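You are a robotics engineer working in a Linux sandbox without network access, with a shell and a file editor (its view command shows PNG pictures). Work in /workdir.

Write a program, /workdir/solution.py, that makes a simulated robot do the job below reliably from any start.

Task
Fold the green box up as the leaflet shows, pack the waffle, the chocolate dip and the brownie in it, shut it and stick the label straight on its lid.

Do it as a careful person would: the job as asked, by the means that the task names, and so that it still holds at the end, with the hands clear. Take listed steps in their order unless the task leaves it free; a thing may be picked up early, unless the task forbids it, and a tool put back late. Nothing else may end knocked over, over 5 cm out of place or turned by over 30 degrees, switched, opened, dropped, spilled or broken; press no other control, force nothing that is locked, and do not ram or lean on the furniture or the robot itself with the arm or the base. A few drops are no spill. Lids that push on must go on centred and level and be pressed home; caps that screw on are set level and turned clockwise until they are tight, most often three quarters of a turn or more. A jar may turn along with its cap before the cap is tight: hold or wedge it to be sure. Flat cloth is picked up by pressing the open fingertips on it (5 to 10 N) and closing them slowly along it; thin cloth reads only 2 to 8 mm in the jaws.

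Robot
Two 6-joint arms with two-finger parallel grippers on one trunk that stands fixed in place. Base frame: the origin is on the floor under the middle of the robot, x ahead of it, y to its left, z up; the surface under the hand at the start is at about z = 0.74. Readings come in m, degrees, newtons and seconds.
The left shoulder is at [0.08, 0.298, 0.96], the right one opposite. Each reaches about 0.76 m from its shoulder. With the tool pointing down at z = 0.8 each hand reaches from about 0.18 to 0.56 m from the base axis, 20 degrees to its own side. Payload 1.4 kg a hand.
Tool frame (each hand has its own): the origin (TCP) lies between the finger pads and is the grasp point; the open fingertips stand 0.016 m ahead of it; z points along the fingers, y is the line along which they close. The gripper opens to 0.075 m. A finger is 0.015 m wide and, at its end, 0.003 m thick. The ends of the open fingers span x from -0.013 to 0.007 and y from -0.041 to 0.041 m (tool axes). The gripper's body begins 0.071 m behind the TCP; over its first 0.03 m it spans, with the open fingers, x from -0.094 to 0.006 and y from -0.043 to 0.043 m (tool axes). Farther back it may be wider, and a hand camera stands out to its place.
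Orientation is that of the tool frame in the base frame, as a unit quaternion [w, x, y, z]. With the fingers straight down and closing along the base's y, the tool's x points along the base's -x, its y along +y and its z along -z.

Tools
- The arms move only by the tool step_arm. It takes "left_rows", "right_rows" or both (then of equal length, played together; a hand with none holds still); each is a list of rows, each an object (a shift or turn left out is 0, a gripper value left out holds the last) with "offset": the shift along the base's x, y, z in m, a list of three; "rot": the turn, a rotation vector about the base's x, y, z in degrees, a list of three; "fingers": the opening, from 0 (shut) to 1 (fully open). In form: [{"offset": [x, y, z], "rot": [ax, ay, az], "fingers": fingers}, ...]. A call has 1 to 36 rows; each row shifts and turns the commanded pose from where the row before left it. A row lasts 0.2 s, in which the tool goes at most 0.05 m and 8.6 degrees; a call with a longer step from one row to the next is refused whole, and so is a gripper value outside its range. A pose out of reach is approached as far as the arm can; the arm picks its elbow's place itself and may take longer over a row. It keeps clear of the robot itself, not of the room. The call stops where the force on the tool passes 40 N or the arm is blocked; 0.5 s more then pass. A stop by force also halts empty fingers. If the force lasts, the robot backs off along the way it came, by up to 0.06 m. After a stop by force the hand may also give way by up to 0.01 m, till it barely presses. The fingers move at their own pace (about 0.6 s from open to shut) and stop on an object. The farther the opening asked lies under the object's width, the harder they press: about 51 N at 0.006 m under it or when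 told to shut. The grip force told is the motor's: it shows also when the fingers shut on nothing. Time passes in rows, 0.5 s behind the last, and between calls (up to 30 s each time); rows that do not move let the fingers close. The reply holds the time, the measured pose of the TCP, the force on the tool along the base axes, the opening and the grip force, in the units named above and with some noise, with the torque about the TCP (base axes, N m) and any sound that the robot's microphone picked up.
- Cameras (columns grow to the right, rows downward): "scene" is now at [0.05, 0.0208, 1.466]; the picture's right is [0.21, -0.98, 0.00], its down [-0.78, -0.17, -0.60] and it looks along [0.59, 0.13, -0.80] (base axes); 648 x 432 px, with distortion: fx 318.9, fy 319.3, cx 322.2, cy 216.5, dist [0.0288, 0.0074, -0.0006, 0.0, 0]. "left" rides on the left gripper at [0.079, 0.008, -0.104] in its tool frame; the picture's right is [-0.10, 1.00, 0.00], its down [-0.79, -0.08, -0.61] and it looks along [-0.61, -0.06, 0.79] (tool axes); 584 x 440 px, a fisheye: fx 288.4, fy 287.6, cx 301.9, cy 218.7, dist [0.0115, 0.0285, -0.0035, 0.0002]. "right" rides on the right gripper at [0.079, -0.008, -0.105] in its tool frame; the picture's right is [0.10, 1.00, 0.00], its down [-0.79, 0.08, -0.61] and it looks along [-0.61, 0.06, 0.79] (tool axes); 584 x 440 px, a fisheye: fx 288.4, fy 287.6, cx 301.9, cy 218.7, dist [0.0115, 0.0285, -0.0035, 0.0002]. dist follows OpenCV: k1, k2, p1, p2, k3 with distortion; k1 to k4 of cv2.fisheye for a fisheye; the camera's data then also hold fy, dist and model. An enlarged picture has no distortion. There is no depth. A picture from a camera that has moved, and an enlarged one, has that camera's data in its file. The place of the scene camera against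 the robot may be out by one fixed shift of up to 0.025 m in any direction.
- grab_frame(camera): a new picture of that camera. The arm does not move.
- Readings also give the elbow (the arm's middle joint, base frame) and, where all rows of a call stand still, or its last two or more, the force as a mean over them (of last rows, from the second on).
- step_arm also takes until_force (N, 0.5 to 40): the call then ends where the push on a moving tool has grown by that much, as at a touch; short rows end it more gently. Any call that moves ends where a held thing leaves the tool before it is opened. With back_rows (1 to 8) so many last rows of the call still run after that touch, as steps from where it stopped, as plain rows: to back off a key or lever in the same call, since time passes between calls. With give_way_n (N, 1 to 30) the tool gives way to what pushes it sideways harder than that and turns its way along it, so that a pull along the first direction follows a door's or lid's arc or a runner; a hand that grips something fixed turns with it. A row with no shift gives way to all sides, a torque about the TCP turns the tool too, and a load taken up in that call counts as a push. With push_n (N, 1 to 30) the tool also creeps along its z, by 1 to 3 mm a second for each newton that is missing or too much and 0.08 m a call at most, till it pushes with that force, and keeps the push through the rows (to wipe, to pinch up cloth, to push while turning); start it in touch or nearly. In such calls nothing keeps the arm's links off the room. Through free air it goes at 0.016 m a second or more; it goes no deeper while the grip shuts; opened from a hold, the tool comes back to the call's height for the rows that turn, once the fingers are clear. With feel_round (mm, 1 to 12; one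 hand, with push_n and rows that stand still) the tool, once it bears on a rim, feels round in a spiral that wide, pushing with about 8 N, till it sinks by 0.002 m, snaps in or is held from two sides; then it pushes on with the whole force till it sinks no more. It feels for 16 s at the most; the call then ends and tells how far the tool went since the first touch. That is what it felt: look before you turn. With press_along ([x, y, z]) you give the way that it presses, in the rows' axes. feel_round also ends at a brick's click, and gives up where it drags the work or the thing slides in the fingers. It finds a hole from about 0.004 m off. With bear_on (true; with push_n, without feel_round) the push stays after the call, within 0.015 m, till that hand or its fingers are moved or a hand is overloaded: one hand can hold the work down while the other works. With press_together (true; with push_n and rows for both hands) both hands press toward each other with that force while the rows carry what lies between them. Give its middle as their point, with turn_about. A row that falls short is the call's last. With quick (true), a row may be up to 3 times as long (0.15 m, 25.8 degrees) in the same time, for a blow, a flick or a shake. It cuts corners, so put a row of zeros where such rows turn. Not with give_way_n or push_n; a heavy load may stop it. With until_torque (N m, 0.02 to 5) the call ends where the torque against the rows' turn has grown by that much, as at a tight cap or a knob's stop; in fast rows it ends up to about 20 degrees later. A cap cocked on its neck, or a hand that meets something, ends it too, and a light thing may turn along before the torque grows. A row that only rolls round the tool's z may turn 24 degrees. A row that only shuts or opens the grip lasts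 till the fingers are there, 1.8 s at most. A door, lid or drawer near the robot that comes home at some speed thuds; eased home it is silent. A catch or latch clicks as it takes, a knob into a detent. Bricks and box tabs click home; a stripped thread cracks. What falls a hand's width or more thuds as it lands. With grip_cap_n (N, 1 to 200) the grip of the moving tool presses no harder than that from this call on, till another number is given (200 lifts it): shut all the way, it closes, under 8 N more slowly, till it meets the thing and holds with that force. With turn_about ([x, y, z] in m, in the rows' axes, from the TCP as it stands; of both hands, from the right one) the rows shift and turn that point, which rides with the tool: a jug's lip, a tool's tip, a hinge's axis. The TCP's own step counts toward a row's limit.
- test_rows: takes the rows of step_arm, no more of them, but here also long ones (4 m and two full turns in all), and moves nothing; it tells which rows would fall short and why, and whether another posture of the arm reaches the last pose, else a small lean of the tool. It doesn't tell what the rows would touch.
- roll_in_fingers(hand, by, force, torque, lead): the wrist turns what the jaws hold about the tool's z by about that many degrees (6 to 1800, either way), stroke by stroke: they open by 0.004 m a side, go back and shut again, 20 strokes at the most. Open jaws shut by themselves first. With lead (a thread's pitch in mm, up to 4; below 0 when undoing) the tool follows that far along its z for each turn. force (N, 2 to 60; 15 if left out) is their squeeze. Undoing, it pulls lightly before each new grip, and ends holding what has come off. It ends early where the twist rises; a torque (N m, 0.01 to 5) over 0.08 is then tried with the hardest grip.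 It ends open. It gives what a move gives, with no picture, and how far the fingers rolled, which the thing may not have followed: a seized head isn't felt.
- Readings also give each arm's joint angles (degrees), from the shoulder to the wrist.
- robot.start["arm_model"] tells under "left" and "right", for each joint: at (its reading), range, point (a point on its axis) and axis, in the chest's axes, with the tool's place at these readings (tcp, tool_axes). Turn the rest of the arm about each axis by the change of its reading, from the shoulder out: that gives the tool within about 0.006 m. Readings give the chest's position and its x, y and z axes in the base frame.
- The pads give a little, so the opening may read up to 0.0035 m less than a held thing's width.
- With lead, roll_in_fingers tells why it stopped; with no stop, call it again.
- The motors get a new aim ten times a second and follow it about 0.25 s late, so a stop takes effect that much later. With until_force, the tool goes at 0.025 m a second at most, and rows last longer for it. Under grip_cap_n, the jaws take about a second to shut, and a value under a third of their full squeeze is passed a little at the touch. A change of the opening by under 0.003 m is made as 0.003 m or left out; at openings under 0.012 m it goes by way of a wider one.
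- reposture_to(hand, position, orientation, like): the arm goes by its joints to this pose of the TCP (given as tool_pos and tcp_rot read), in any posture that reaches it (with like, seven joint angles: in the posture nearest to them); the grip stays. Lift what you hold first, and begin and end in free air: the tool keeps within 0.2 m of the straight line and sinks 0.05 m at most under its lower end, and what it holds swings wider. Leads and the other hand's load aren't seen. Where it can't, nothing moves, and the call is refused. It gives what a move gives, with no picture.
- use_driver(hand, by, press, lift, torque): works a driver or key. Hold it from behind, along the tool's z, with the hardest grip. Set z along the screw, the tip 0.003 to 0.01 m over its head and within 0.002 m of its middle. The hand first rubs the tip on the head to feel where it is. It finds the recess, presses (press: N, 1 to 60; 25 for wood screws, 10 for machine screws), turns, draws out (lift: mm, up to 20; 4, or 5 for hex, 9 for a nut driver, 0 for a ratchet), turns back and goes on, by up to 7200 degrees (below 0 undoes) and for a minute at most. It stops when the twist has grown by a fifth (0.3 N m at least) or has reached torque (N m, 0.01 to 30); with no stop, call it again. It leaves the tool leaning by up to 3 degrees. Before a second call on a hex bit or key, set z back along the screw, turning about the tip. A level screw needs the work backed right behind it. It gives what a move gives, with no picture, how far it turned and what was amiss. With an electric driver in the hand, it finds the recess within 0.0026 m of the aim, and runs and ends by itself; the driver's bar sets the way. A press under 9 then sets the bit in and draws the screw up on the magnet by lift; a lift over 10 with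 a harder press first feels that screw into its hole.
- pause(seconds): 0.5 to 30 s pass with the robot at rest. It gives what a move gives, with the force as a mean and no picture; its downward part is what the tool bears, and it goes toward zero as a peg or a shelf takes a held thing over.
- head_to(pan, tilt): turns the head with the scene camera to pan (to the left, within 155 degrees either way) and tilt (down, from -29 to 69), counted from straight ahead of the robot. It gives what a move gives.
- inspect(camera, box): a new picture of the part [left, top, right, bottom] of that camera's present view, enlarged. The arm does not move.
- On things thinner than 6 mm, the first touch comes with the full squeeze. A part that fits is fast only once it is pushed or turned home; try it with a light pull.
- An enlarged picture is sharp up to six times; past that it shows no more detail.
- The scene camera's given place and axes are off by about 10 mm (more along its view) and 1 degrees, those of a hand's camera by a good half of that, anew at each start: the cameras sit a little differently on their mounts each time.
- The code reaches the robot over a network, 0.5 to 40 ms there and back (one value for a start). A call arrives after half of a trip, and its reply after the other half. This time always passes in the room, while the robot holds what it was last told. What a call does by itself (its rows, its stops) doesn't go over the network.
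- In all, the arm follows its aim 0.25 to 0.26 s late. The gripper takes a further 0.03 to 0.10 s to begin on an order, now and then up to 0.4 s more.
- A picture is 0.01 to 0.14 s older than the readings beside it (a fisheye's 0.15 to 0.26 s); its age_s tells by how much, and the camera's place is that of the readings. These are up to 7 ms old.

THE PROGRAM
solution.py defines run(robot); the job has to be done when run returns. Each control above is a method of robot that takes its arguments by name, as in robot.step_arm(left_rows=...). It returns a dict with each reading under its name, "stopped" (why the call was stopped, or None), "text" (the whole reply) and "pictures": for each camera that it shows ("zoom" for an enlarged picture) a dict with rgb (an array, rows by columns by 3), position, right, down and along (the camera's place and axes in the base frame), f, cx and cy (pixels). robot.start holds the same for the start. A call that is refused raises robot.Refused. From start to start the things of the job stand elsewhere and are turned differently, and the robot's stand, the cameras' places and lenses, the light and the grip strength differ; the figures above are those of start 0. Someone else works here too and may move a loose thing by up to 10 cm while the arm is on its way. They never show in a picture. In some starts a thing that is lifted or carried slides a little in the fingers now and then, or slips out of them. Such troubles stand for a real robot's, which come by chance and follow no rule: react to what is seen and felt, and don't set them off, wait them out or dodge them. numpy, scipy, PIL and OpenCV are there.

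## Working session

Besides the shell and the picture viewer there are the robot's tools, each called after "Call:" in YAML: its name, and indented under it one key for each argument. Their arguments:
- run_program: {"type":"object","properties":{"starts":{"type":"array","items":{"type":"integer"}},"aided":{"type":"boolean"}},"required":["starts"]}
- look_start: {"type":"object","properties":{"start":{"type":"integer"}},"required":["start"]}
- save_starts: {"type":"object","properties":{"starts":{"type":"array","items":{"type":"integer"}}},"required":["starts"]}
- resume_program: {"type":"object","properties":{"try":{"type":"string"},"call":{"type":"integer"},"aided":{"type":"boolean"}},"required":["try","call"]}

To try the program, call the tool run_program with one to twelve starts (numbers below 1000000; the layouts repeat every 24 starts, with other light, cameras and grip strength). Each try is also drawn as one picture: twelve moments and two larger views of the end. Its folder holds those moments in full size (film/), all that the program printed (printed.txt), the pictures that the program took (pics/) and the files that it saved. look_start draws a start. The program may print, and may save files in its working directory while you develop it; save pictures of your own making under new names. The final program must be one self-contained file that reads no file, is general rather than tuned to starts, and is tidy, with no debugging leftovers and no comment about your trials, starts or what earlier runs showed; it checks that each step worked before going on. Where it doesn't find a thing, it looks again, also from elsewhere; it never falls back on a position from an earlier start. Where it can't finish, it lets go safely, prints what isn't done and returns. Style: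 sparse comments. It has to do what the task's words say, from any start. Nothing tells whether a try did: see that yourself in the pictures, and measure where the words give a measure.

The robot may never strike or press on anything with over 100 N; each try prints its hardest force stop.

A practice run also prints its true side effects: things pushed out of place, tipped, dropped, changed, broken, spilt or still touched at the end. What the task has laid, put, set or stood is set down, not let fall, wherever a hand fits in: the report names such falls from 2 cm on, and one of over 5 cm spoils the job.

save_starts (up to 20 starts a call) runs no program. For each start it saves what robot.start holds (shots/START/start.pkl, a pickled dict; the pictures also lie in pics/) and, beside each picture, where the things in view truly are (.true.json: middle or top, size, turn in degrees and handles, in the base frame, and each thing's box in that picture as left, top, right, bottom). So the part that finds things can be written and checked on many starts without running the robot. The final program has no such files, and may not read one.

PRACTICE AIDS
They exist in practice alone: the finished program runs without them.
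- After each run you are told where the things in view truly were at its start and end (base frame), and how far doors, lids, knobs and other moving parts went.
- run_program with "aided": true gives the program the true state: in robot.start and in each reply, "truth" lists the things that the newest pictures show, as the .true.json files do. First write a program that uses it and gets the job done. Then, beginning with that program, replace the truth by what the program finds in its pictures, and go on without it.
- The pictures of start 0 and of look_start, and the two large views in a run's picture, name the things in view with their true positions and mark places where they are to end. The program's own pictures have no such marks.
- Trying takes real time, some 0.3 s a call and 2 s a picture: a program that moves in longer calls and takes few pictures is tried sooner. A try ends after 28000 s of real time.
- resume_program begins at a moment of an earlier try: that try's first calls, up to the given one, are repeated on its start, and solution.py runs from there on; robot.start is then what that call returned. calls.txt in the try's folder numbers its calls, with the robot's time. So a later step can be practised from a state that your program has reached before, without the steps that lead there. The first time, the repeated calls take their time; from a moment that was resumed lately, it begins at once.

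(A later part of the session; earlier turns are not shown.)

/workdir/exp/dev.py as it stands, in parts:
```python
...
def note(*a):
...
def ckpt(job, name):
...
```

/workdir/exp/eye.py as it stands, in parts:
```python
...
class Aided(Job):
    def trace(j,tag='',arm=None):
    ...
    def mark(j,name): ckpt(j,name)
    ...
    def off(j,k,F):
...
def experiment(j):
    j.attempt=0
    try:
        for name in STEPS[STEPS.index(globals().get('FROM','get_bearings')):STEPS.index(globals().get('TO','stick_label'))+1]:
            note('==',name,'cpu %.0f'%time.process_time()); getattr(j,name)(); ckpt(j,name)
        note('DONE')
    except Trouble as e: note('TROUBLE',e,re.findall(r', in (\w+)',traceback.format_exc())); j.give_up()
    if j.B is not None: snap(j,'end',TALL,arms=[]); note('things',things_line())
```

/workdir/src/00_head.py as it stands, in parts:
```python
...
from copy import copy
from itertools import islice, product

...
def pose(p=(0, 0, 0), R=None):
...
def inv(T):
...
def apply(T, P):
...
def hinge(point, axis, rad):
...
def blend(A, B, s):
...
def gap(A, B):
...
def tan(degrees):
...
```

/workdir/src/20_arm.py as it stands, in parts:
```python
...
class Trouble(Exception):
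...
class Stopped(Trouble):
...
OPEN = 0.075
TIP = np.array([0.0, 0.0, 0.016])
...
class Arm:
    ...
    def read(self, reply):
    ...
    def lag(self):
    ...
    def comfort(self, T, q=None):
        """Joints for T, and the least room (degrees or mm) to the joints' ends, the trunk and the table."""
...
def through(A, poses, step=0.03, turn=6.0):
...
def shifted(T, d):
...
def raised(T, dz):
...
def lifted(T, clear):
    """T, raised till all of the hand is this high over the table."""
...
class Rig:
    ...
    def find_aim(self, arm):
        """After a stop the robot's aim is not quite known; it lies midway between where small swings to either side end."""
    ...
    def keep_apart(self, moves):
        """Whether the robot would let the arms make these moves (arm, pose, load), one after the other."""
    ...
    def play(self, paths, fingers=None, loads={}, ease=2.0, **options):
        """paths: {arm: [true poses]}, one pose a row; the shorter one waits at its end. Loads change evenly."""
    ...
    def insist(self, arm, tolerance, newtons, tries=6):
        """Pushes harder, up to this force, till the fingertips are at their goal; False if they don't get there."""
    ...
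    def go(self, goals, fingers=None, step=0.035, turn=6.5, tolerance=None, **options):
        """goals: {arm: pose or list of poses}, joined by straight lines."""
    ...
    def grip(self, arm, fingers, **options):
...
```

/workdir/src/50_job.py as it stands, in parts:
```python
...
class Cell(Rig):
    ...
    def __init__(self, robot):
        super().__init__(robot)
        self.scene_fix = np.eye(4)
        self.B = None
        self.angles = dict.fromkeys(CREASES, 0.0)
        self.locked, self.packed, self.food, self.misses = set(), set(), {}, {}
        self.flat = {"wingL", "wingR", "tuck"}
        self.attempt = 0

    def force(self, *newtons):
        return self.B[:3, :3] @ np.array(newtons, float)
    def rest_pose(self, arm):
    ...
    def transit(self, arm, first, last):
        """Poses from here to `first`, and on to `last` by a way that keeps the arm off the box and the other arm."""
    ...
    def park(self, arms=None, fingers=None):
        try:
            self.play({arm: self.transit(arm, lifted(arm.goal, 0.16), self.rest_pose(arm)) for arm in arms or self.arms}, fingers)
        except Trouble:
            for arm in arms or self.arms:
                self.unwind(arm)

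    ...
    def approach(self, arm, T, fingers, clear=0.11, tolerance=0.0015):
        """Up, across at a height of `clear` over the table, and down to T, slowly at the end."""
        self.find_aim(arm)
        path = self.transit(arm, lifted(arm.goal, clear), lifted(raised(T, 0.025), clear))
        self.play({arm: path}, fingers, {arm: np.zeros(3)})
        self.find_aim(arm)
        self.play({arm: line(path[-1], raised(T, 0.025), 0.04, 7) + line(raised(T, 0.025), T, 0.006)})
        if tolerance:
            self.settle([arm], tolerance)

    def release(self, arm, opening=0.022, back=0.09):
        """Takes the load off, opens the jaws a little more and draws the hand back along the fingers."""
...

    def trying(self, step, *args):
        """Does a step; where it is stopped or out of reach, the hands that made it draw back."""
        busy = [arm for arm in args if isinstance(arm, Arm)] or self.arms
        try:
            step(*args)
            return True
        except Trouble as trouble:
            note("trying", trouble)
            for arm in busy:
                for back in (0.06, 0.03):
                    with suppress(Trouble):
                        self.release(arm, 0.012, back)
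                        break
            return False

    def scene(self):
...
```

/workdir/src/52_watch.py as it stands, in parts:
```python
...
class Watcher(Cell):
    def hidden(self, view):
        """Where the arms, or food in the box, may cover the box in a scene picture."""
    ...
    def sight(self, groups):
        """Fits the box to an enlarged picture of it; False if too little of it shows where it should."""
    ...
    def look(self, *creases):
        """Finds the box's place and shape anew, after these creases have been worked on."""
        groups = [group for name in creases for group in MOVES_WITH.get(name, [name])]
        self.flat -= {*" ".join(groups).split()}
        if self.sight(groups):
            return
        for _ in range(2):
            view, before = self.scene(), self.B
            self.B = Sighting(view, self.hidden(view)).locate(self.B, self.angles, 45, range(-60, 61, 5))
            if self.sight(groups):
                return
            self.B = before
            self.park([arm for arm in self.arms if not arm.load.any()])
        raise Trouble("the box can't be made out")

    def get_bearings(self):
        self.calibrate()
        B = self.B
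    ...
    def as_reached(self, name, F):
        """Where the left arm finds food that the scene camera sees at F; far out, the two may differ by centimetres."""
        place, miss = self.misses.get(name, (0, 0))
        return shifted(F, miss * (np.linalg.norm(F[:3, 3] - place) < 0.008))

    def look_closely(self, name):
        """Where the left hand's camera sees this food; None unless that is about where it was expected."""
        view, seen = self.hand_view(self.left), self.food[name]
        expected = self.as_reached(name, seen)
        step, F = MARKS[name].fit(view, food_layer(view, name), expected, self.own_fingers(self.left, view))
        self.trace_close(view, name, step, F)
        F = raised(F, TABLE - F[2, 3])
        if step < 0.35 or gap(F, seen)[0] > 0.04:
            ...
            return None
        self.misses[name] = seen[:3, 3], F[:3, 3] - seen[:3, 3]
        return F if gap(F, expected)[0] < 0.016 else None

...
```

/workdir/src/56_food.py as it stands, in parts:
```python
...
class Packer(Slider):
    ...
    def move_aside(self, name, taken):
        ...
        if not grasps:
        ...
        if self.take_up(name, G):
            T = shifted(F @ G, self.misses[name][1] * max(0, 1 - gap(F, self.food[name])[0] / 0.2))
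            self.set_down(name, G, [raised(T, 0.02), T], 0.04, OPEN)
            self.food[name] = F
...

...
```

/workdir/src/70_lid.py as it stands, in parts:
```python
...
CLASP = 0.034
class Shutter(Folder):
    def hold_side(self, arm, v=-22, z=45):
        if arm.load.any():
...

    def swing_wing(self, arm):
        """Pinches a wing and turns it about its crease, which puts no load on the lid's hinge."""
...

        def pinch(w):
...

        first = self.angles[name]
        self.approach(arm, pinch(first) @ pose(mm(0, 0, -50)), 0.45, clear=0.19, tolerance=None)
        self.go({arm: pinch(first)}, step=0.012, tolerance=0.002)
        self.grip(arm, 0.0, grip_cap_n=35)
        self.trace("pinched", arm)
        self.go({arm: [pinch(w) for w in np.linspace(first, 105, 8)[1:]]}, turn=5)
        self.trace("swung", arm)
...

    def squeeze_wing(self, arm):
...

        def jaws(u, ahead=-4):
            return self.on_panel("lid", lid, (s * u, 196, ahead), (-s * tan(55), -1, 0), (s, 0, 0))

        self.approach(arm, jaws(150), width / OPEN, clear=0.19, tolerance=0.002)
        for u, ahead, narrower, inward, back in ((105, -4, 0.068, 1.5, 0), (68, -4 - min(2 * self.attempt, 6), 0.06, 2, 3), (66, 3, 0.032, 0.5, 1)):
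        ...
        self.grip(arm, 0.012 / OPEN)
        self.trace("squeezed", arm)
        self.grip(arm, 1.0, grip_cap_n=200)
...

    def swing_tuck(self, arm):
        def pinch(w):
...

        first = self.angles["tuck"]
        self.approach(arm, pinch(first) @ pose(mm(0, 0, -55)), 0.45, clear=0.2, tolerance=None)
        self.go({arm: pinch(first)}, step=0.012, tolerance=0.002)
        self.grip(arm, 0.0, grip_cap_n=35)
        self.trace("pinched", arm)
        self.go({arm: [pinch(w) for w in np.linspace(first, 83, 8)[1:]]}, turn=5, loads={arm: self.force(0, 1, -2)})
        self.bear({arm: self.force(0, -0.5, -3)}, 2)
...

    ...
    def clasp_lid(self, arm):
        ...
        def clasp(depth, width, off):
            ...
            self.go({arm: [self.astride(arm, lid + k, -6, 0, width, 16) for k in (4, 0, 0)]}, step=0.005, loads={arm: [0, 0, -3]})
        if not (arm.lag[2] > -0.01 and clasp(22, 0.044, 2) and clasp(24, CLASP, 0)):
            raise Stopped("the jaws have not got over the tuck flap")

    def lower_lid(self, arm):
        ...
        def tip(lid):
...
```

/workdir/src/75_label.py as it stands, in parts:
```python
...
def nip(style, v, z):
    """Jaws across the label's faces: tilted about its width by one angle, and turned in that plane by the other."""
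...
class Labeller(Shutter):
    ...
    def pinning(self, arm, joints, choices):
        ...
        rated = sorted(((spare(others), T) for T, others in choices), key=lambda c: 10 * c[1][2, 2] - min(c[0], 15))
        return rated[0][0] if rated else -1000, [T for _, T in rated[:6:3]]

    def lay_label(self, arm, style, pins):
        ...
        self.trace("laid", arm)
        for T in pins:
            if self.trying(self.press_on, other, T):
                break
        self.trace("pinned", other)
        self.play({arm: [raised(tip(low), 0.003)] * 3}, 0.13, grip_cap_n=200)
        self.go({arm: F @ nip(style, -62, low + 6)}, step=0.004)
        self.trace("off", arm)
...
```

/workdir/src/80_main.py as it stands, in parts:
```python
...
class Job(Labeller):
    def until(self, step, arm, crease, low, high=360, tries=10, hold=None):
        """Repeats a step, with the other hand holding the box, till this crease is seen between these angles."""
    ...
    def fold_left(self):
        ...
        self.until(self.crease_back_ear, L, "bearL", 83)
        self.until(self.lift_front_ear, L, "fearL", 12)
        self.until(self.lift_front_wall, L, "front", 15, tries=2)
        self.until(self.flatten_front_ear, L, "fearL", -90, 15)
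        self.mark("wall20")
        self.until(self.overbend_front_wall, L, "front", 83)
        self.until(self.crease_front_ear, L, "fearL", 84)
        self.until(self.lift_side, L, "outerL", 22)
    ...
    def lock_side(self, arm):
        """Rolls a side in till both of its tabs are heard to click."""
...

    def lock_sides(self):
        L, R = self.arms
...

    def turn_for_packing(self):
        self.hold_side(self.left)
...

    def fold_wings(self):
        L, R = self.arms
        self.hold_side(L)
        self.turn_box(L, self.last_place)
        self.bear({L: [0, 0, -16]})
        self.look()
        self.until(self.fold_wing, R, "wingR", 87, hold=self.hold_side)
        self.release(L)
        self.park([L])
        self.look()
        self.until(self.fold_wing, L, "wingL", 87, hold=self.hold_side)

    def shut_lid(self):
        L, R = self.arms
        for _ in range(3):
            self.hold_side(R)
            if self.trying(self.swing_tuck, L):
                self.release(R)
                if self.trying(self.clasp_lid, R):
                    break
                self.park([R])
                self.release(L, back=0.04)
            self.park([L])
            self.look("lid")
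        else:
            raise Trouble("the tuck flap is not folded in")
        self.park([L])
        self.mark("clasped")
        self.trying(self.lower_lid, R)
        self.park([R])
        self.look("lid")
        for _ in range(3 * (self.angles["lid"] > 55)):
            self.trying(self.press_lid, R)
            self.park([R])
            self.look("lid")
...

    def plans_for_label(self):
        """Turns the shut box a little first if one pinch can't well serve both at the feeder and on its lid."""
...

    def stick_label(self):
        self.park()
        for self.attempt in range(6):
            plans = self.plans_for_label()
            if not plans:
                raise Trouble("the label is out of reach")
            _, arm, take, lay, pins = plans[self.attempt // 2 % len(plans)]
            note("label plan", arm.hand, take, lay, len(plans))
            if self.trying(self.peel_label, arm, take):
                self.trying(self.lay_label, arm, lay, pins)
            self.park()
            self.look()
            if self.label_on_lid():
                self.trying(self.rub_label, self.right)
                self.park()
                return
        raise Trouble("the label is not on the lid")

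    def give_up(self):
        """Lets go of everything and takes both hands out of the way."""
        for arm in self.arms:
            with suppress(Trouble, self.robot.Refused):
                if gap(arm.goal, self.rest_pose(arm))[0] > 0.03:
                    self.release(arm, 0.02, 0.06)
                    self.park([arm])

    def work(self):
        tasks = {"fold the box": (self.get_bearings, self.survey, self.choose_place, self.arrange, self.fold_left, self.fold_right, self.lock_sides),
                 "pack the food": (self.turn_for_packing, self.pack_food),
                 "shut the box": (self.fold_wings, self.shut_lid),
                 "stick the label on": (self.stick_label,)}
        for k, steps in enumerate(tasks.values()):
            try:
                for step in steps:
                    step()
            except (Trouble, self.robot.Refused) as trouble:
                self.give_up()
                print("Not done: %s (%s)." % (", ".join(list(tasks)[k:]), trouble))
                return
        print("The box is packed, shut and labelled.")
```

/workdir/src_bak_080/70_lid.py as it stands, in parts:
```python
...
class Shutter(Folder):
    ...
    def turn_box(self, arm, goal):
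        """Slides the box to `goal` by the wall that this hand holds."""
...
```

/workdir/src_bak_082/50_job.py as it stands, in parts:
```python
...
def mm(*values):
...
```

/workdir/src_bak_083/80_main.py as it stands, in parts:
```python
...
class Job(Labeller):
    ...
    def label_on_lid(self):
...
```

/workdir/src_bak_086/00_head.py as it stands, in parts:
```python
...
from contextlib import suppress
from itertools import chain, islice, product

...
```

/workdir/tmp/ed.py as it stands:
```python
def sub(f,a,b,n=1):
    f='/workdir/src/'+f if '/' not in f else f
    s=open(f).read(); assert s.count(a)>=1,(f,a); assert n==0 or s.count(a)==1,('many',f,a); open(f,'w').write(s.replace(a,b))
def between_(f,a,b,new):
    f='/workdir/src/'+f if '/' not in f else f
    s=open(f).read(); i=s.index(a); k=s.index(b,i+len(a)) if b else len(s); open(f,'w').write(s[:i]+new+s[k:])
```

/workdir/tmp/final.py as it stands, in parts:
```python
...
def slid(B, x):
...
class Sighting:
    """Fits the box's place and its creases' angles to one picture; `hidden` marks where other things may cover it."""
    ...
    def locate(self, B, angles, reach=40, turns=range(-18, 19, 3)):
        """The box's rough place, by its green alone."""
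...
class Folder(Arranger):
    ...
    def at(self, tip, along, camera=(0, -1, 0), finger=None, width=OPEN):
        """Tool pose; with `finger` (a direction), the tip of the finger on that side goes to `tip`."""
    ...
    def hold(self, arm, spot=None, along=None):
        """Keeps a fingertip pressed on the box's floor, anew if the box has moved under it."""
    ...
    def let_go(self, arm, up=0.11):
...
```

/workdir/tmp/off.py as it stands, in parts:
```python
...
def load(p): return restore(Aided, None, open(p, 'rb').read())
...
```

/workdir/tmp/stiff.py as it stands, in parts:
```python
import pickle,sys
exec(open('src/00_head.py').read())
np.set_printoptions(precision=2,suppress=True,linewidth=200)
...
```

```bash
cd /workdir && python3 - <<'E'
exec(open('/workdir/tmp/ed.py').read())
sub('50_job.py','''        self.find_aim(arm)
        path = self.transit(arm, lifted(arm.goal, clear)''','''        path = self.transit(arm, lifted(arm.goal, clear)''')
sub('50_job.py','''for arm in arms or self.arms}, fingers)
        except Trouble:''','''for arm in arms or self.arms}, fingers)
            for arm in arms or self.arms:
                self.find_aim(arm)
        except Trouble:''')
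sub('50_job.py','''    def trying(self, step, *args):''','''    def retire(self, arm):
        """Lets go of what this hand holds, unless it is at rest, and takes it out of the way."""
        if gap(arm.goal, self.rest_pose(arm))[0] > 0.03:
            with suppress(Trouble):
                self.release(arm)
            self.park([arm])

    def trying(self, step, *args):''')
sub('50_job.py','''        self.attempt = 0

    def force''','''        self.attempt, self.unseen = 0, ()

    def force''')
# --- watch
sub('52_watch.py','''        self.flat -= {*" ".join(groups).split()}
        if self.sight(groups):
            return
        for _ in range(2):
            view, before = self.scene(), self.B
            self.B = Sighting(view, self.hidden(view)).locate(self.B, self.angles, 45, range(-60, 61, 5))
            if self.sight(groups):
                return
            self.B = before
            self.park([arm for arm in self.arms if not arm.load.any()])
        raise Trouble("the box can't be made out")
''','''        self.flat -= {*" ".join(groups).split()}
        self.unseen = ()
        if self.sight(groups):
            return
        for _ in range(2):
            view, before = self.scene(), self.B
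            self.B = Sighting(view, self.hidden(view)).locate(self.B, self.angles, 45, range(-60, 61, 5))
            if self.sight(groups):
                return
            self.B = before
            self.park([arm for arm in self.arms if not arm.load.any()])
        self.unseen = creases
        raise Trouble("the box can't be made out")
''')
sub('52_watch.py','''        place, miss = self.misses.get(name, (0, 0))
        return shifted(F, miss * (np.linalg.norm(F[:3, 3] - place) < 0.008))
''','''        seen, found = self.misses.get(name, (F, F))
        return found @ inv(seen) @ F if gap(F, seen)[0] < 0.008 else F
''')
sub('52_watch.py','''self.misses[name] = seen[:3, 3], F[:3, 3] - seen[:3, 3]''','''self.misses[name] = seen, F''')
sub('56_food.py','''            T = shifted(F @ G, self.misses[name][1] * max(0, 1 - gap(F, self.food[name])[0] / 0.2))
''','''            seen, found = self.misses[name]
            T = shifted(F @ G, (found - seen)[:3, 3] * max(0, 1 - gap(F, seen)[0] / 0.2))
''')
# --- lid
between_('70_lid.py','    def hold_side(self','    def swing_wing','''    def bear_on_side(self, arm, roll=3):
        """Rolled inward a little, the jaws keep the box's other side on the table."""
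        edge = apply(self.B, mm(arm.side * 103, 0, 0))
        self.play({arm: [hinge(edge, self.B[:3, 1], np.radians(-roll * arm.side)) @ arm.T] * 4}, loads={arm: [0, 0, -16]})

    def hold_side(self, arm, v=-22, z=45):
        """Keeps a side wall pinched and pressed down, anew if the jaws have slid."""
        def take(arm):
            poses = [self.at((arm.side * 99.5, v, z), (0, tan(42), -1)) for v in (v, max(v, -4), 14)]
            self.approach(arm, next((T for T in poses if arm.comfort(T)[1] > -5), poses[-1]), 0.42, clear=0.1)
            if np.linalg.norm(arm.lag) > 0.014:
                raise Stopped("a finger has landed on the wall")
            self.grip(arm, 0.0, grip_cap_n=35)
            self.bear_on_side(arm)
            if not self.sight([]):
                self.bear_on_side(arm, 6)
                self.look()

        for _ in range(5):
            u, _, height = 1000 * apply(inv(self.B) @ arm.T, TIP)
            if arm.load[2] < -8 and abs(u - arm.side * 99.5) < 14 and abs(height - z) < 20 and 0.004 < arm.width < 0.025:
                return
            if gap(arm.goal, self.rest_pose(arm))[0] > 0.03:
                self.retire(arm)
                self.look()
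            self.trying(take, arm)
        raise Trouble("the box can't be held by its side")

    def hold_in_place(self, arm):
        self.hold_side(arm)
        d, a = gap(self.B, self.last_place)
        if d > 0.022 or a > 8:
            self.turn_box(arm, self.last_place)
            self.bear_on_side(arm)
            self.look()

    def pinch_flap(self, arm, T, clear):
        self.approach(arm, T @ pose(mm(0, 0, -52)), 0.45, clear=clear, tolerance=None)
        self.go({arm: T}, step=0.012, tolerance=0.002)
        if np.linalg.norm(arm.lag) < 0.012:
            self.grip(arm, 0.0, grip_cap_n=35)
        self.trace("pinched", arm)
        if not 0.0007 < arm.width < 0.006:
            raise Stopped("the jaws have missed the flap")

''')
sub('70_lid.py','''        self.approach(arm, pinch(first) @ pose(mm(0, 0, -50)), 0.45, clear=0.19, tolerance=None)
        self.go({arm: pinch(first)}, step=0.012, tolerance=0.002)
        self.grip(arm, 0.0, grip_cap_n=35)
        self.trace("pinched", arm)
''','''        self.pinch_flap(arm, pinch(first), 0.19)
''')
sub('70_lid.py','''        self.approach(arm, pinch(first) @ pose(mm(0, 0, -55)), 0.45, clear=0.2, tolerance=None)
        self.go({arm: pinch(first)}, step=0.012, tolerance=0.002)
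        self.grip(arm, 0.0, grip_cap_n=35)
        self.trace("pinched", arm)
''','''        self.pinch_flap(arm, pinch(first), 0.2)
''')
between_('70_lid.py','        self.approach(arm, jaws(150), width','        self.trace("squeezed", arm)','''        self.approach(arm, jaws(150, 2), width / OPEN, clear=0.19, tolerance=0.002)
        self.grip(arm, width / OPEN, grip_cap_n=20)
        for u, ahead, narrower, inward, back in ((105, 2, 0.068, 1.5, -0.5), (84, 1, 0.068, 3.5, 0.5), (68, -4, 0.06, 2, 1.8), (66, 3, 0.032, 0.5, 1)):
            path, push = through(arm.goal, [jaws(u, ahead)], 0.008 if u > 66 else 0.002), self.force(-s * inward, back, 0)
            self.play({arm: path}, np.linspace(width, narrower, len(path) + 1)[1:] / OPEN, {arm: push, holder: hold - 0.5 * push})
            width = narrower
            if u in (84, 68): self.trace("u%d" % u, arm)
            if u == 68:
                self.insist(arm, 0.006, 6, 2)
                self.trace("past", arm)
        self.play({arm: [jaws(66, 4)] * 3}, 0.009 / OPEN, {arm: np.zeros(3), holder: hold})
        self.grip(arm, 0.009 / OPEN)
''')
sub('70_lid.py','def jaws(u, ahead=-4):','def jaws(u, ahead):')
sub('70_lid.py','''        if not (arm.lag[2] > -0.01 and clasp(22, 0.044, 2) and clasp(24, CLASP, 0)):
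            raise Stopped("the jaws have not got over the tuck flap")
''','''        if not (arm.lag[2] > -0.01 and clasp(22, 0.044, 2) and clasp(24, CLASP, 0) and arm.squeeze < 5.5):
            raise Stopped("the jaws have not got over the tuck flap")

    def tuck_shows_unbent(self):
        before = self.B, self.angles
        self.flat.discard("tuck")
        unbent = self.sight(["tuck"]) and self.angles["tuck"] < 70
        self.B, self.angles = before
        return unbent
''')
# --- label
sub('75_label.py','[T for _, T in rated[:6:3]]','[T for _, T in rated[:24:2]]')
sub('75_label.py','''        for T in pins:
            if self.trying(self.press_on, other, T):
                break
''','''        off = F @ nip(style, -62, low + 6)
        allowed = (T for T in pins if self.keep_apart(
            [(other, raised(T, up), (0, 0, 0)) for up in (0.05, 0.02)] + [(other, shifted(T, self.force(0, -0.004, 0)), (0, 0, -8))]
            + [(arm, blend(tip(low), off, k), (0, 0, 0)) for k in (0, 0.5, 1)]))
        for T in islice(chain(allowed, pins), 3):
            note("pin", [P is T for P in pins].index(True))
            if self.trying(self.press_on, other, T):
                break
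''')
sub('75_label.py','self.go({arm: F @ nip(style, -62, low + 6)}, step=0.004)','self.go({arm: off}, step=0.004)')
sub('00_head.py','import islice, product','import chain, islice, product')
E
grep -n "\bchain\b" src/*.py | grep -v "\.chain" | head; cat exp/eye.py | sed -n 1,33p | cut -c1-260
```

```text
src/00_head.py:4:from itertools import chain, islice, product
src/75_label.py:126:        for T in islice(chain(allowed, pins), 3):
STEPS='get_bearings survey choose_place arrange fold_left fold_right lock_sides turn_for_packing pack_food fold_wings shut_lid stick_label'.split()
TALL=[[-200,-160,0],[200,-160,0],[-190,130,260],[190,130,260]]
def things_line():
    return ' '.join('%s%s,%.0f,t%s'%(k[0],np.round(np.array(t['centre'])*1000).astype(int).tolist(),t['yaw'],t['tilt']) for k,t in Dev.truth.items() if k in ('waffle','brownie','chocolate dip','label'))
def record(j,view,tag,**more):
    Dev.k=getattr(Dev,'k',0)+1
    d=dict(tag=tag,rgb=cv2.imencode('.png',view.rgb)[1],view={k:getattr(view,k) for k in ('T','f','c','model','dist','size')},B=j.B,angles=dict(j.angles),truth=Dev.truth,known=dict(Dev.known),call=Dev.n,toff=getattr(j,'toff',np.eye(4)),arms=[(a.T,a.width,a.cha
    pickle.dump(d,open('v%03d_%03d.pkl'%(Dev.n,Dev.k),'wb'))
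def mmxy(F): return np.round(F[:2,3]*1000).astype(int).tolist()
class Aided(Job):
    def trace(j,tag='',arm=None):
        note(tag,things_line() if tag.split(' ')[0] in 'gripped set touch pulled over laid off pinned'.split() or tag=='pushed' else truth_line(),arm_line(j,[arm]) if arm else '')
    def trace_route(j,arm,n,spare,rooms):
        if n or spare<0: note('route',arm.hand,'via',n,'spare %.0f'%(spare*1000),'least %.0f'%(rooms.min()*1000))
    def mark(j,name): ckpt(j,name)
    def trace_sight(j,view,groups,B,A,there,missing):
        err=''
        if 'green box' in Dev.truth:
            if not hasattr(j,'toff'): j.toff=j.B@inv(true_B()); note('toff',j.toff[:3,3]*1000,'%.1f'%wrap(yaw_of(j.B)-yaw_of(true_B())))
            Bt=j.toff@true_B(); e=np.r_[(B[:2,3]-Bt[:2,3])*1000,wrap(yaw_of(B)-yaw_of(Bt))]
            if np.abs(e).max()>2.2: err='ERR%s'%np.round(e).astype(int).tolist()
        T={n:Dev.truth[k]['now'] for k,n in NAMES.items() if k in Dev.truth}; S={n:SHORT[k] for k,n in NAMES.items()}
        shown=['%s=%.0f'%(S[n],A[n])+('/%.0f'%T[n] if n in T and (abs(T[n]-A[n])>3 or n in ' '.join(groups)) else '')+'!'*int(n in T and abs(T[n]-A[n])>9) for n in CREASES if n not in j.locked and (abs(A[n])>2 or abs(T.get(n,0))>9)]
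        note('look',','.join(groups),mmxy(B),'%.0f'%yaw_of(B),err,*shown,'ROCKED'*bool(A.get('rocked')),'%.0f/%.0f'%(there,missing),'' if there>40+1.5*missing else 'BAD')
        record(j,view,'look',groups=groups,after=(B,A))
    def off(j,k,F):
        if k not in Dev.truth or not hasattr(j,'toff'): return ''
        t=Dev.truth[k]; G=j.toff@pose(t['centre'],rz(t['yaw']))
        return 'e%.0f/%.0f'%(1000*np.linalg.norm(G[:2,3]-F[:2,3]),wrap(2*(yaw_of(G)-yaw_of(F)))/2*(k[0]!='c'))
    def trace_survey(j,view,label):
        note('survey',*['%s%s,%.0f %s'%(k[0],mmxy(F),yaw_of(F),j.off(k,F)) for k,F in {**j.food,**({} if label is None else {'label':label})}.items()],'packed',*[n[0] for n in j.packed])
        record(j,view,'survey')
    def trace_close(j,view,name,step,F):
```

```bash
cd /workdir && python3 - <<'E'
exec(open('/workdir/tmp/ed.py').read())
sub('80_main.py','''        self.until(self.lift_front_ear, L, "fearL", 12)
        self.until(self.lift_front_wall, L, "front", 15, tries=2)
        self.until(self.flatten_front_ear, L, "fearL", -90, 15)
        self.mark("wall20")
''','''        if self.angles["front"] < 40:
            self.until(self.lift_front_ear, L, "fearL", 12)
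            self.until(self.lift_front_wall, L, "front", 15, tries=2)
            self.until(self.flatten_front_ear, L, "fearL", -90, 15)
        self.mark("wall20")
''')
sub('80_main.py','''        self.until(self.overbend_front_wall, L, "front", 83)
''','''        if self.angles["fearL"] < 45:
            self.until(self.overbend_front_wall, L, "front", 83)
''')
between_('80_main.py','    def lock_sides(self):','    def turn_for_packing','''    def stand_back_wall(self):
        """Ends with the back wall upright in the left hand."""
        L, R = self.arms
        for _ in range(4):
            self.hold(R, (-8, 3, 0), (-0.7, 0.6, -1))
            gripping = self.trying(self.raise_back_wall, L)
            self.release(R, 0, 0.12)
            self.park([R])
            self.look("back")
            if gripping and self.trying(self.trim_back_wall, L) and self.angles["back"] > 83:
                return
            self.release(L, back=0.07)
            self.park([L])
            self.look("back", "bearL")
        raise Trouble("the back wall is not up")

    def lock_sides(self):
        L, R = self.arms
        if L.load.any():
            self.let_go(L)
            self.park([L])
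        if "outerR" not in self.locked:
            self.stand_back_wall()
            self.mark("free")
            self.lock_side(R)
            self.release(L, 0.017, 0.07)
            self.park([L])
            self.look("outerL")
        self.mark("right")
        if "outerL" not in self.locked:
            self.lock_side(L)
        self.retire(R)
        self.look()

''')
between_('80_main.py','    def fold_wings(self):','    def plans_for_label','''    def fold_wings(self):
        for arm, wing in ((self.right, "wingR"), (self.left, "wingL")):
            if self.angles[wing] <= 87:
                self.retire(arm)
                self.look()
                self.until(self.fold_wing, arm, wing, 87, hold=self.hold_in_place)

    def shut_lid(self):
        L, R = self.arms
        for self.attempt in range(4):
            if self.angles["lid"] > 40:
                break
            self.hold_in_place(R)
            if self.trying(self.swing_tuck, L):
                self.release(R)
                if self.trying(self.clasp_lid, R):
                    self.park([L])
                    self.mark("clasped")
                    if self.attempt == 3 or not self.tuck_shows_unbent():
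                        self.trying(self.lower_lid, R)
                    else:
                        self.release(R, 0.03, 0.07)
                self.park([R])
            self.retire(L)
            self.look("lid")
        for _ in range(3 * (self.angles["lid"] > 40)):
            self.trying(self.press_lid, R)
            self.park([R])
            self.look("lid")
            if self.angles["lid"] > 88:
                return
        raise Trouble("the lid is not shut")

''')
between_('80_main.py','    def stick_label(self):',None,'''    def stick_label(self):
        self.park()
        for self.attempt in range(7):
            if self.label_on_lid():
                self.trying(self.rub_label, self.right)
                self.park()
                return
            plans = self.plans_for_label()
            if not plans:
                raise Trouble("the label is out of reach")
            _, arm, take, lay, pins = plans[self.attempt // 2 % len(plans)]
            note("label plan", arm.hand, take, lay, len(plans))
            if self.trying(self.peel_label, arm, take):
                self.trying(self.lay_label, arm, lay, pins)
            self.park()
            self.look()
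        raise Trouble("the label is not on the lid")

    def let_all_go(self):
        for arm in self.arms:
            with suppress(Trouble, self.robot.Refused):
                self.retire(arm)

    def persist(self, step):
        """Does a step; after trouble, both hands let go and it is taken up again from what is then seen."""
        for tries in range(3):
            try:
                if tries and self.B is not None:
                    self.look(*self.unseen, *["back"] * ("back" not in self.locked and self.angles["back"] > 20))
                return step()
            except (Trouble, self.robot.Refused) as trouble:
                note("TROUBLE", trouble, re.findall(r", in (\\w+)", traceback.format_exc()))
                self.let_all_go()
                if tries == 2:
                    raise Trouble(trouble)

    def work(self):
        tasks = {"fold the box": (self.get_bearings, self.survey, self.choose_place, self.arrange, self.fold_left, self.fold_right, self.lock_sides),
                 "pack the food": (self.turn_for_packing, self.pack_food),
                 "shut the box": (self.fold_wings, self.shut_lid),
                 "stick the label on": (self.stick_label,)}
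        for k, steps in enumerate(tasks.values()):
            try:
                for step in steps:
                    self.persist(step)
            except Trouble as trouble:
                print("Not done: %s (%s)." % (", ".join(list(tasks)[k:]), trouble))
                return
        print("The box is packed, shut and labelled.")
''')
sub('exp/eye.py',"getattr(j,name)(); ckpt(j,name)","j.persist(getattr(j,name)); ckpt(j,name)")
sub('exp/eye.py',"note('TROUBLE',e,re.findall(r', in (\\w+)',traceback.format_exc())); j.give_up()","note('GAVE UP',e)")
E
cat > tmp/t4.py <<'E'
exec(open('/workdir/tmp/off.py').read())
for s in (89,91,93,104):
    j=load('runs/087_start%d/ck_pack_food.pkl'%s); out=[]
    for name,B in (('place',j.place),('pack',j.packing_place),('last',j.last_place),('near',shifted(j.last_place,[-0.05,0.01,0]))):
        j.B=B
        out.append(name+' %.0f '%(1000*B[0,3])+' '.join(a.hand[0]+str([round(a.comfort(j.at((a.side*99.5,v,z),(0,tan(42),-1)))[1]) for v,z in ((-22,45),(-4,45),(14,45),(14,24))]) for a in j.arms))
    print(s,*out,sep=' | ')
    M=pickle.load(open('runs/087_start%d/moves.pkl'%s,'rb'))
    print('  widths under load', sorted({round(m[11]*1000) for m in M if m[4][2]>18 and m[8]>330}))
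E
OMP_NUM_THREADS=1 python3 tmp/t4.py
```

```text
89 | place 422 l[11, 14, 18, 17] r[28, 32, 35, 34] | pack 473 l[31, 32, 34, 33] r[39, 44, 50, 40] | last 438 l[18, 22, 26, 25] r[26, 29, 33, 32] | near 388 l[7, 11, 14, 13] r[19, 22, 25, 24]
  widths under load [9, 10]
91 | place 422 l[10, 14, 18, 17] r[27, 31, 34, 33] | pack 473 l[31, 32, 34, 33] r[37, 43, 48, 40] | last 438 l[18, 22, 26, 25] r[24, 28, 32, 31] | near 388 l[7, 10, 14, 13] r[18, 21, 24, 23]
  widths under load [9, 10, 12]
93 | place 422 l[13, 16, 20, 19] r[29, 32, 35, 35] | pack 473 l[33, 35, 37, 36] r[39, 44, 50, 40] | last 438 l[20, 24, 28, 27] r[26, 29, 33, 32] | near 388 l[9, 13, 16, 15] r[19, 22, 25, 24]
  widths under load [0, 9, 10, 12]
104 | place 422 l[10, 14, 18, 17] r[28, 32, 35, 34] | pack 473 l[30, 32, 34, 33] r[39, 44, 49, 40] | last 438 l[18, 21, 25, 24] r[25, 29, 33, 32] | near 388 l[6, 10, 13, 12] r[19, 22, 25, 24]
  widths under load [9, 10]
```

```bash
cd /workdir && ls && wc -l src/*.py exp/dev.py exp/eye.py && cat build.sh final.sh && ./build.sh exp/eye.py && python3 -m py_compile solution.py && echo compiled
```

```text
__pycache__
build.sh
exp
final.sh
last.sh
pics
runs
shots
solution.py
src
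src_bak_050
src_bak_065
src_bak_070
src_bak_071
src_bak_073
src_bak_074
src_bak_078
src_bak_079
src_bak_080
src_bak_081
src_bak_082
src_bak_083
src_bak_084
src_bak_085
src_bak_086
src_bak_087
start0
tmp
   148 src/00_head.py
   180 src/10_model.py
   391 src/20_arm.py
   129 src/30_calib.py
   183 src/35_see.py
   114 src/36_things.py
   195 src/50_job.py
   144 src/52_watch.py
    55 src/55_slide.py
   175 src/56_food.py
    84 src/57_layout.py
   363 src/60_fold.py
   168 src/70_lid.py
   147 src/75_label.py
   230 src/80_main.py
     2 src/90_run.py
   105 exp/dev.py
    45 exp/eye.py
  2858 total
#!/bin/bash
# ./build.sh exp/x.py [checkpoint.pkl]
cd /workdir; (for f in src/*.py exp/dev.py $1; do cat $f; echo; echo; done
if [ -n "$2" ]; then python3 -c "
import base64,zlib,pickle,sys
b=open('$2','rb').read(); print('CK=%r'%base64.b64encode(zlib.compress(b)).decode()); print('resume at call',pickle.loads(b)[0],file=sys.stderr)"; fi) > solution.py; python3 -m py_compile solution.py && echo built
#!/bin/bash
# final.sh [out] : the program without any logging
cd /workdir; python3 - "${1:-solution.py}" <<'P'
import glob,re,sys
text='\n\n\n'.join(open(f).read().strip('\n') for f in sorted(glob.glob('src/*.py')))+'\n'
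out=[l for l in text.split('\n') if not re.match(r'\s*(if [^:]*: )?(self\.trace\w*\(|self\.mark\(|note\()',l)]
open(sys.argv[1],'w').write('\n'.join(out))
P
python3 -m py_compile ${1:-solution.py} && python3 tmp/chk.py ${1:-solution.py} x
built
compiled
```

```bash
cd /workdir && cat src/70_lid.py
```

```text
# ---------------------------------------------------------------- shutting the lid

CLASP = 0.034


class Shutter(Folder):
    def bear_on_side(self, arm, roll=3):
        """Rolled inward a little, the jaws keep the box's other side on the table."""
        edge = apply(self.B, mm(arm.side * 103, 0, 0))
        self.play({arm: [hinge(edge, self.B[:3, 1], np.radians(-roll * arm.side)) @ arm.T] * 4}, loads={arm: [0, 0, -16]})

    def hold_side(self, arm, v=-22, z=45):
        """Keeps a side wall pinched and pressed down, anew if the jaws have slid."""
        def take(arm):
            poses = [self.at((arm.side * 99.5, v, z), (0, tan(42), -1)) for v in (v, max(v, -4), 14)]
            self.approach(arm, next((T for T in poses if arm.comfort(T)[1] > -5), poses[-1]), 0.42, clear=0.1)
            if np.linalg.norm(arm.lag) > 0.014:
                raise Stopped("a finger has landed on the wall")
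            self.grip(arm, 0.0, grip_cap_n=35)
            self.bear_on_side(arm)
            if not self.sight([]):
                self.bear_on_side(arm, 6)
                self.look()

        for _ in range(5):
            u, _, height = 1000 * apply(inv(self.B) @ arm.T, TIP)
            if arm.load[2] < -8 and abs(u - arm.side * 99.5) < 14 and abs(height - z) < 20 and 0.004 < arm.width < 0.025:
                return
            if gap(arm.goal, self.rest_pose(arm))[0] > 0.03:
                self.retire(arm)
                self.look()
            self.trying(take, arm)
        raise Trouble("the box can't be held by its side")

    def hold_in_place(self, arm):
        self.hold_side(arm)
        d, a = gap(self.B, self.last_place)
        if d > 0.022 or a > 8:
            self.turn_box(arm, self.last_place)
            self.bear_on_side(arm)
            self.look()

    def pinch_flap(self, arm, T, clear):
        self.approach(arm, T @ pose(mm(0, 0, -52)), 0.45, clear=clear, tolerance=None)
        self.go({arm: T}, step=0.012, tolerance=0.002)
        if np.linalg.norm(arm.lag) < 0.012:
            self.grip(arm, 0.0, grip_cap_n=35)
        self.trace("pinched", arm)
        if not 0.0007 < arm.width < 0.006:
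            raise Stopped("the jaws have missed the flap")

    def swing_wing(self, arm):
        """Pinches a wing and turns it about its crease, which puts no load on the lid's hinge."""
        s, name = arm.side, "wing" + "LR"[arm.side > 0]

        def pinch(w):
            return self.on_panel(name, {**self.angles, name: w}, (s * 121, 196, -0.8), (-s * tan(55), -1, 0), (s, 0, 0))

        first = self.angles[name]
        self.pinch_flap(arm, pinch(first), 0.19)
        self.go({arm: [pinch(w) for w in np.linspace(first, 105, 8)[1:]]}, turn=5)
        self.trace("swung", arm)
        self.go({arm: [pinch(w) for w in (90, 75, 60)]})
        self.grip(arm, 0.45, grip_cap_n=200)
        self.go({arm: arm.goal @ pose(mm(0, 0, -55))})

    def squeeze_wing(self, arm):
        """One finger pushes the wing past square; the jaws then press it flat on the lid."""
        s, holder, width = arm.side, self.other(arm), 0.068
        hold = holder.load.copy()
        lid = dict(self.angles)

        def jaws(u, ahead):
            return self.on_panel("lid", lid, (s * u, 196, ahead), (-s * tan(55), -1, 0), (s, 0, 0))

        self.approach(arm, jaws(150, 2), width / OPEN, clear=0.19, tolerance=0.002)
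        self.grip(arm, width / OPEN, grip_cap_n=20)
        for u, ahead, narrower, inward, back in ((105, 2, 0.068, 1.5, -0.5), (84, 1, 0.068, 3.5, 0.5), (68, -4, 0.06, 2, 1.8), (66, 3, 0.032, 0.5, 1)):
            path, push = through(arm.goal, [jaws(u, ahead)], 0.008 if u > 66 else 0.002), self.force(-s * inward, back, 0)
            self.play({arm: path}, np.linspace(width, narrower, len(path) + 1)[1:] / OPEN, {arm: push, holder: hold - 0.5 * push})
            width = narrower
            if u in (84, 68): self.trace("u%d" % u, arm)
            if u == 68:
                self.insist(arm, 0.006, 6, 2)
                self.trace("past", arm)
        self.play({arm: [jaws(66, 4)] * 3}, 0.009 / OPEN, {arm: np.zeros(3), holder: hold})
        self.grip(arm, 0.009 / OPEN)
        self.trace("squeezed", arm)
        self.grip(arm, 1.0, grip_cap_n=200)
        self.go({arm: [jaws(66, 32), jaws(150, 32)]}, step=0.012)

    def swing_tuck(self, arm):
        def pinch(w):
            return self.on_panel("tuck", {**self.angles, "tuck": w}, (arm.side * 50, 286, -0.8), (-arm.side * tan(50), -1, 0), (arm.side, 0, 0))

        first = self.angles["tuck"]
        self.pinch_flap(arm, pinch(first), 0.2)
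        self.go({arm: [pinch(w) for w in np.linspace(first, 83, 8)[1:]]}, turn=5, loads={arm: self.force(0, 1, -2)})
        self.bear({arm: self.force(0, -0.5, -3)}, 2)
        self.trace("swung", arm)

    def astride(self, arm, lid, depth, roll, width, off=0):
        """Jaws across the lid's end, the rear fingertip on the lid; roll tips the hand back from the lid's plane."""
        s = arm.side
        hand = rx(-roll) @ np.array([[-s * tan(35), -1, 0], [s, 0, 0]]).T
        T = self.on_panel("lid", {**self.angles, "lid": lid}, (s * 20, 249.1 - depth, -CARD * 1000 - off), *hand.T)
        return T @ pose([0, width / 2 * np.sign(T[:3, 1] @ self.force(0, -1, -0.5)), 0])

    def clasp_lid(self, arm):
        """Takes the bent tuck flap over from the other hand, pushes it down and squeezes it toward the lid."""
        other, width = self.other(arm), 0.062
        lid = np.degrees((61.6 - 37 - 1000 * apply(inv(self.B) @ other.T, TIP)[1]) / 119.4) + 1.57 * (90 - self.angles["back"])
        lid = min(lid, self.angles["lid"] + 2)

        def clasp(depth, width, off):
            path = line(arm.goal, self.astride(arm, lid, depth, 0, width, off), 0.004)
            self.play({arm: path + path[-1:]}, width / OPEN)
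            self.insist(arm, 0.005, 16)
            self.trace("clasped %s" % np.round(self.B[:3, :3].T @ arm.load, 1), arm)
            return arm.lag[2] > -0.01

        self.approach(arm, self.astride(arm, lid, -15, 0, width, 16), width / OPEN, clear=0.25, tolerance=0.002)
        self.go({arm: self.astride(arm, lid, -2, 0, width, 16)}, step=0.004)
        self.bear({arm: [0, 0, -4], other: np.zeros(3)}, 3)
        self.grip(other, 0.22, grip_cap_n=200)
        self.go({other: [shifted(other.goal, self.force(other.side * u, v, z) / 1000) for u, v, z in ((20, -18, 0), (35, -35, 5), (80, -35, 30))]})
        self.trace("handed", arm)
        for _ in range(3):
            if clasp(9, width, 16) and clasp(19, 0.055, 9):
                break
            # The rear finger stands on the lid's edge.
            lid -= 4
            self.go({arm: [self.astride(arm, lid + k, -6, 0, width, 16) for k in (4, 0, 0)]}, step=0.005, loads={arm: [0, 0, -3]})
        if not (arm.lag[2] > -0.01 and clasp(22, 0.044, 2) and clasp(24, CLASP, 0) and arm.squeeze < 5.5):
            raise Stopped("the jaws have not got over the tuck flap")

    def tuck_shows_unbent(self):
        before = self.B, self.angles
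        self.flat.discard("tuck")
        unbent = self.sight(["tuck"]) and self.angles["tuck"] < 70
        self.B, self.angles = before
        return unbent

    def lower_lid(self, arm):
        """Swings the clasped lid down, then rolls the hand over the rear fingertip so that the flap opens inside the box."""
        width = CLASP
        for lid, newtons in ((15, 6), (30, 4.5), (45, 2.5), (64, 1)):
            self.go({arm: self.astride(arm, lid, 24, 0, width)}, turn=4, loads={arm: [0, 0, -newtons]})
            self.trace("lid %d" % lid, arm)
            if np.linalg.norm(arm.lag) > 0.035:
                raise Stopped("the lid is caught")
        for lid, roll, wider, newtons in ((69, 20, 0.04, 3), (72, 42, 0.046, 4), (77, 70, 0.05, 5), (88, 88, 0.04, 7)):
            path = line(arm.goal, self.astride(arm, lid, 22, roll, wider), 0.005, 4)
            self.play({arm: path}, np.linspace(width, wider, len(path) + 1)[1:] / OPEN, {arm: [0, 0, -newtons]})
            width = wider
            self.trace("roll %d" % lid, arm)
        self.let_go(arm, 0.06)

    def press_lid(self, arm):
        def tip(lid):
            return self.at(self.spot("lid", (arm.side * 30, 228, -1.6), lid=lid, back=90), (-arm.side * 0.3, 0.15, -1))

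        first = min(self.angles["lid"], 88)
        self.approach(arm, raised(tip(first), 0.008), 0.0, clear=0.16, tolerance=0.002)
        self.go({arm: [tip(lid) for lid in np.linspace(first, 91, 4)]}, step=0.005, loads={arm: [0, 0, -2]})
        self.bear({arm: [0, 0, -12]})
        self.trace("pressed", arm)
        self.let_go(arm, 0.06)
```

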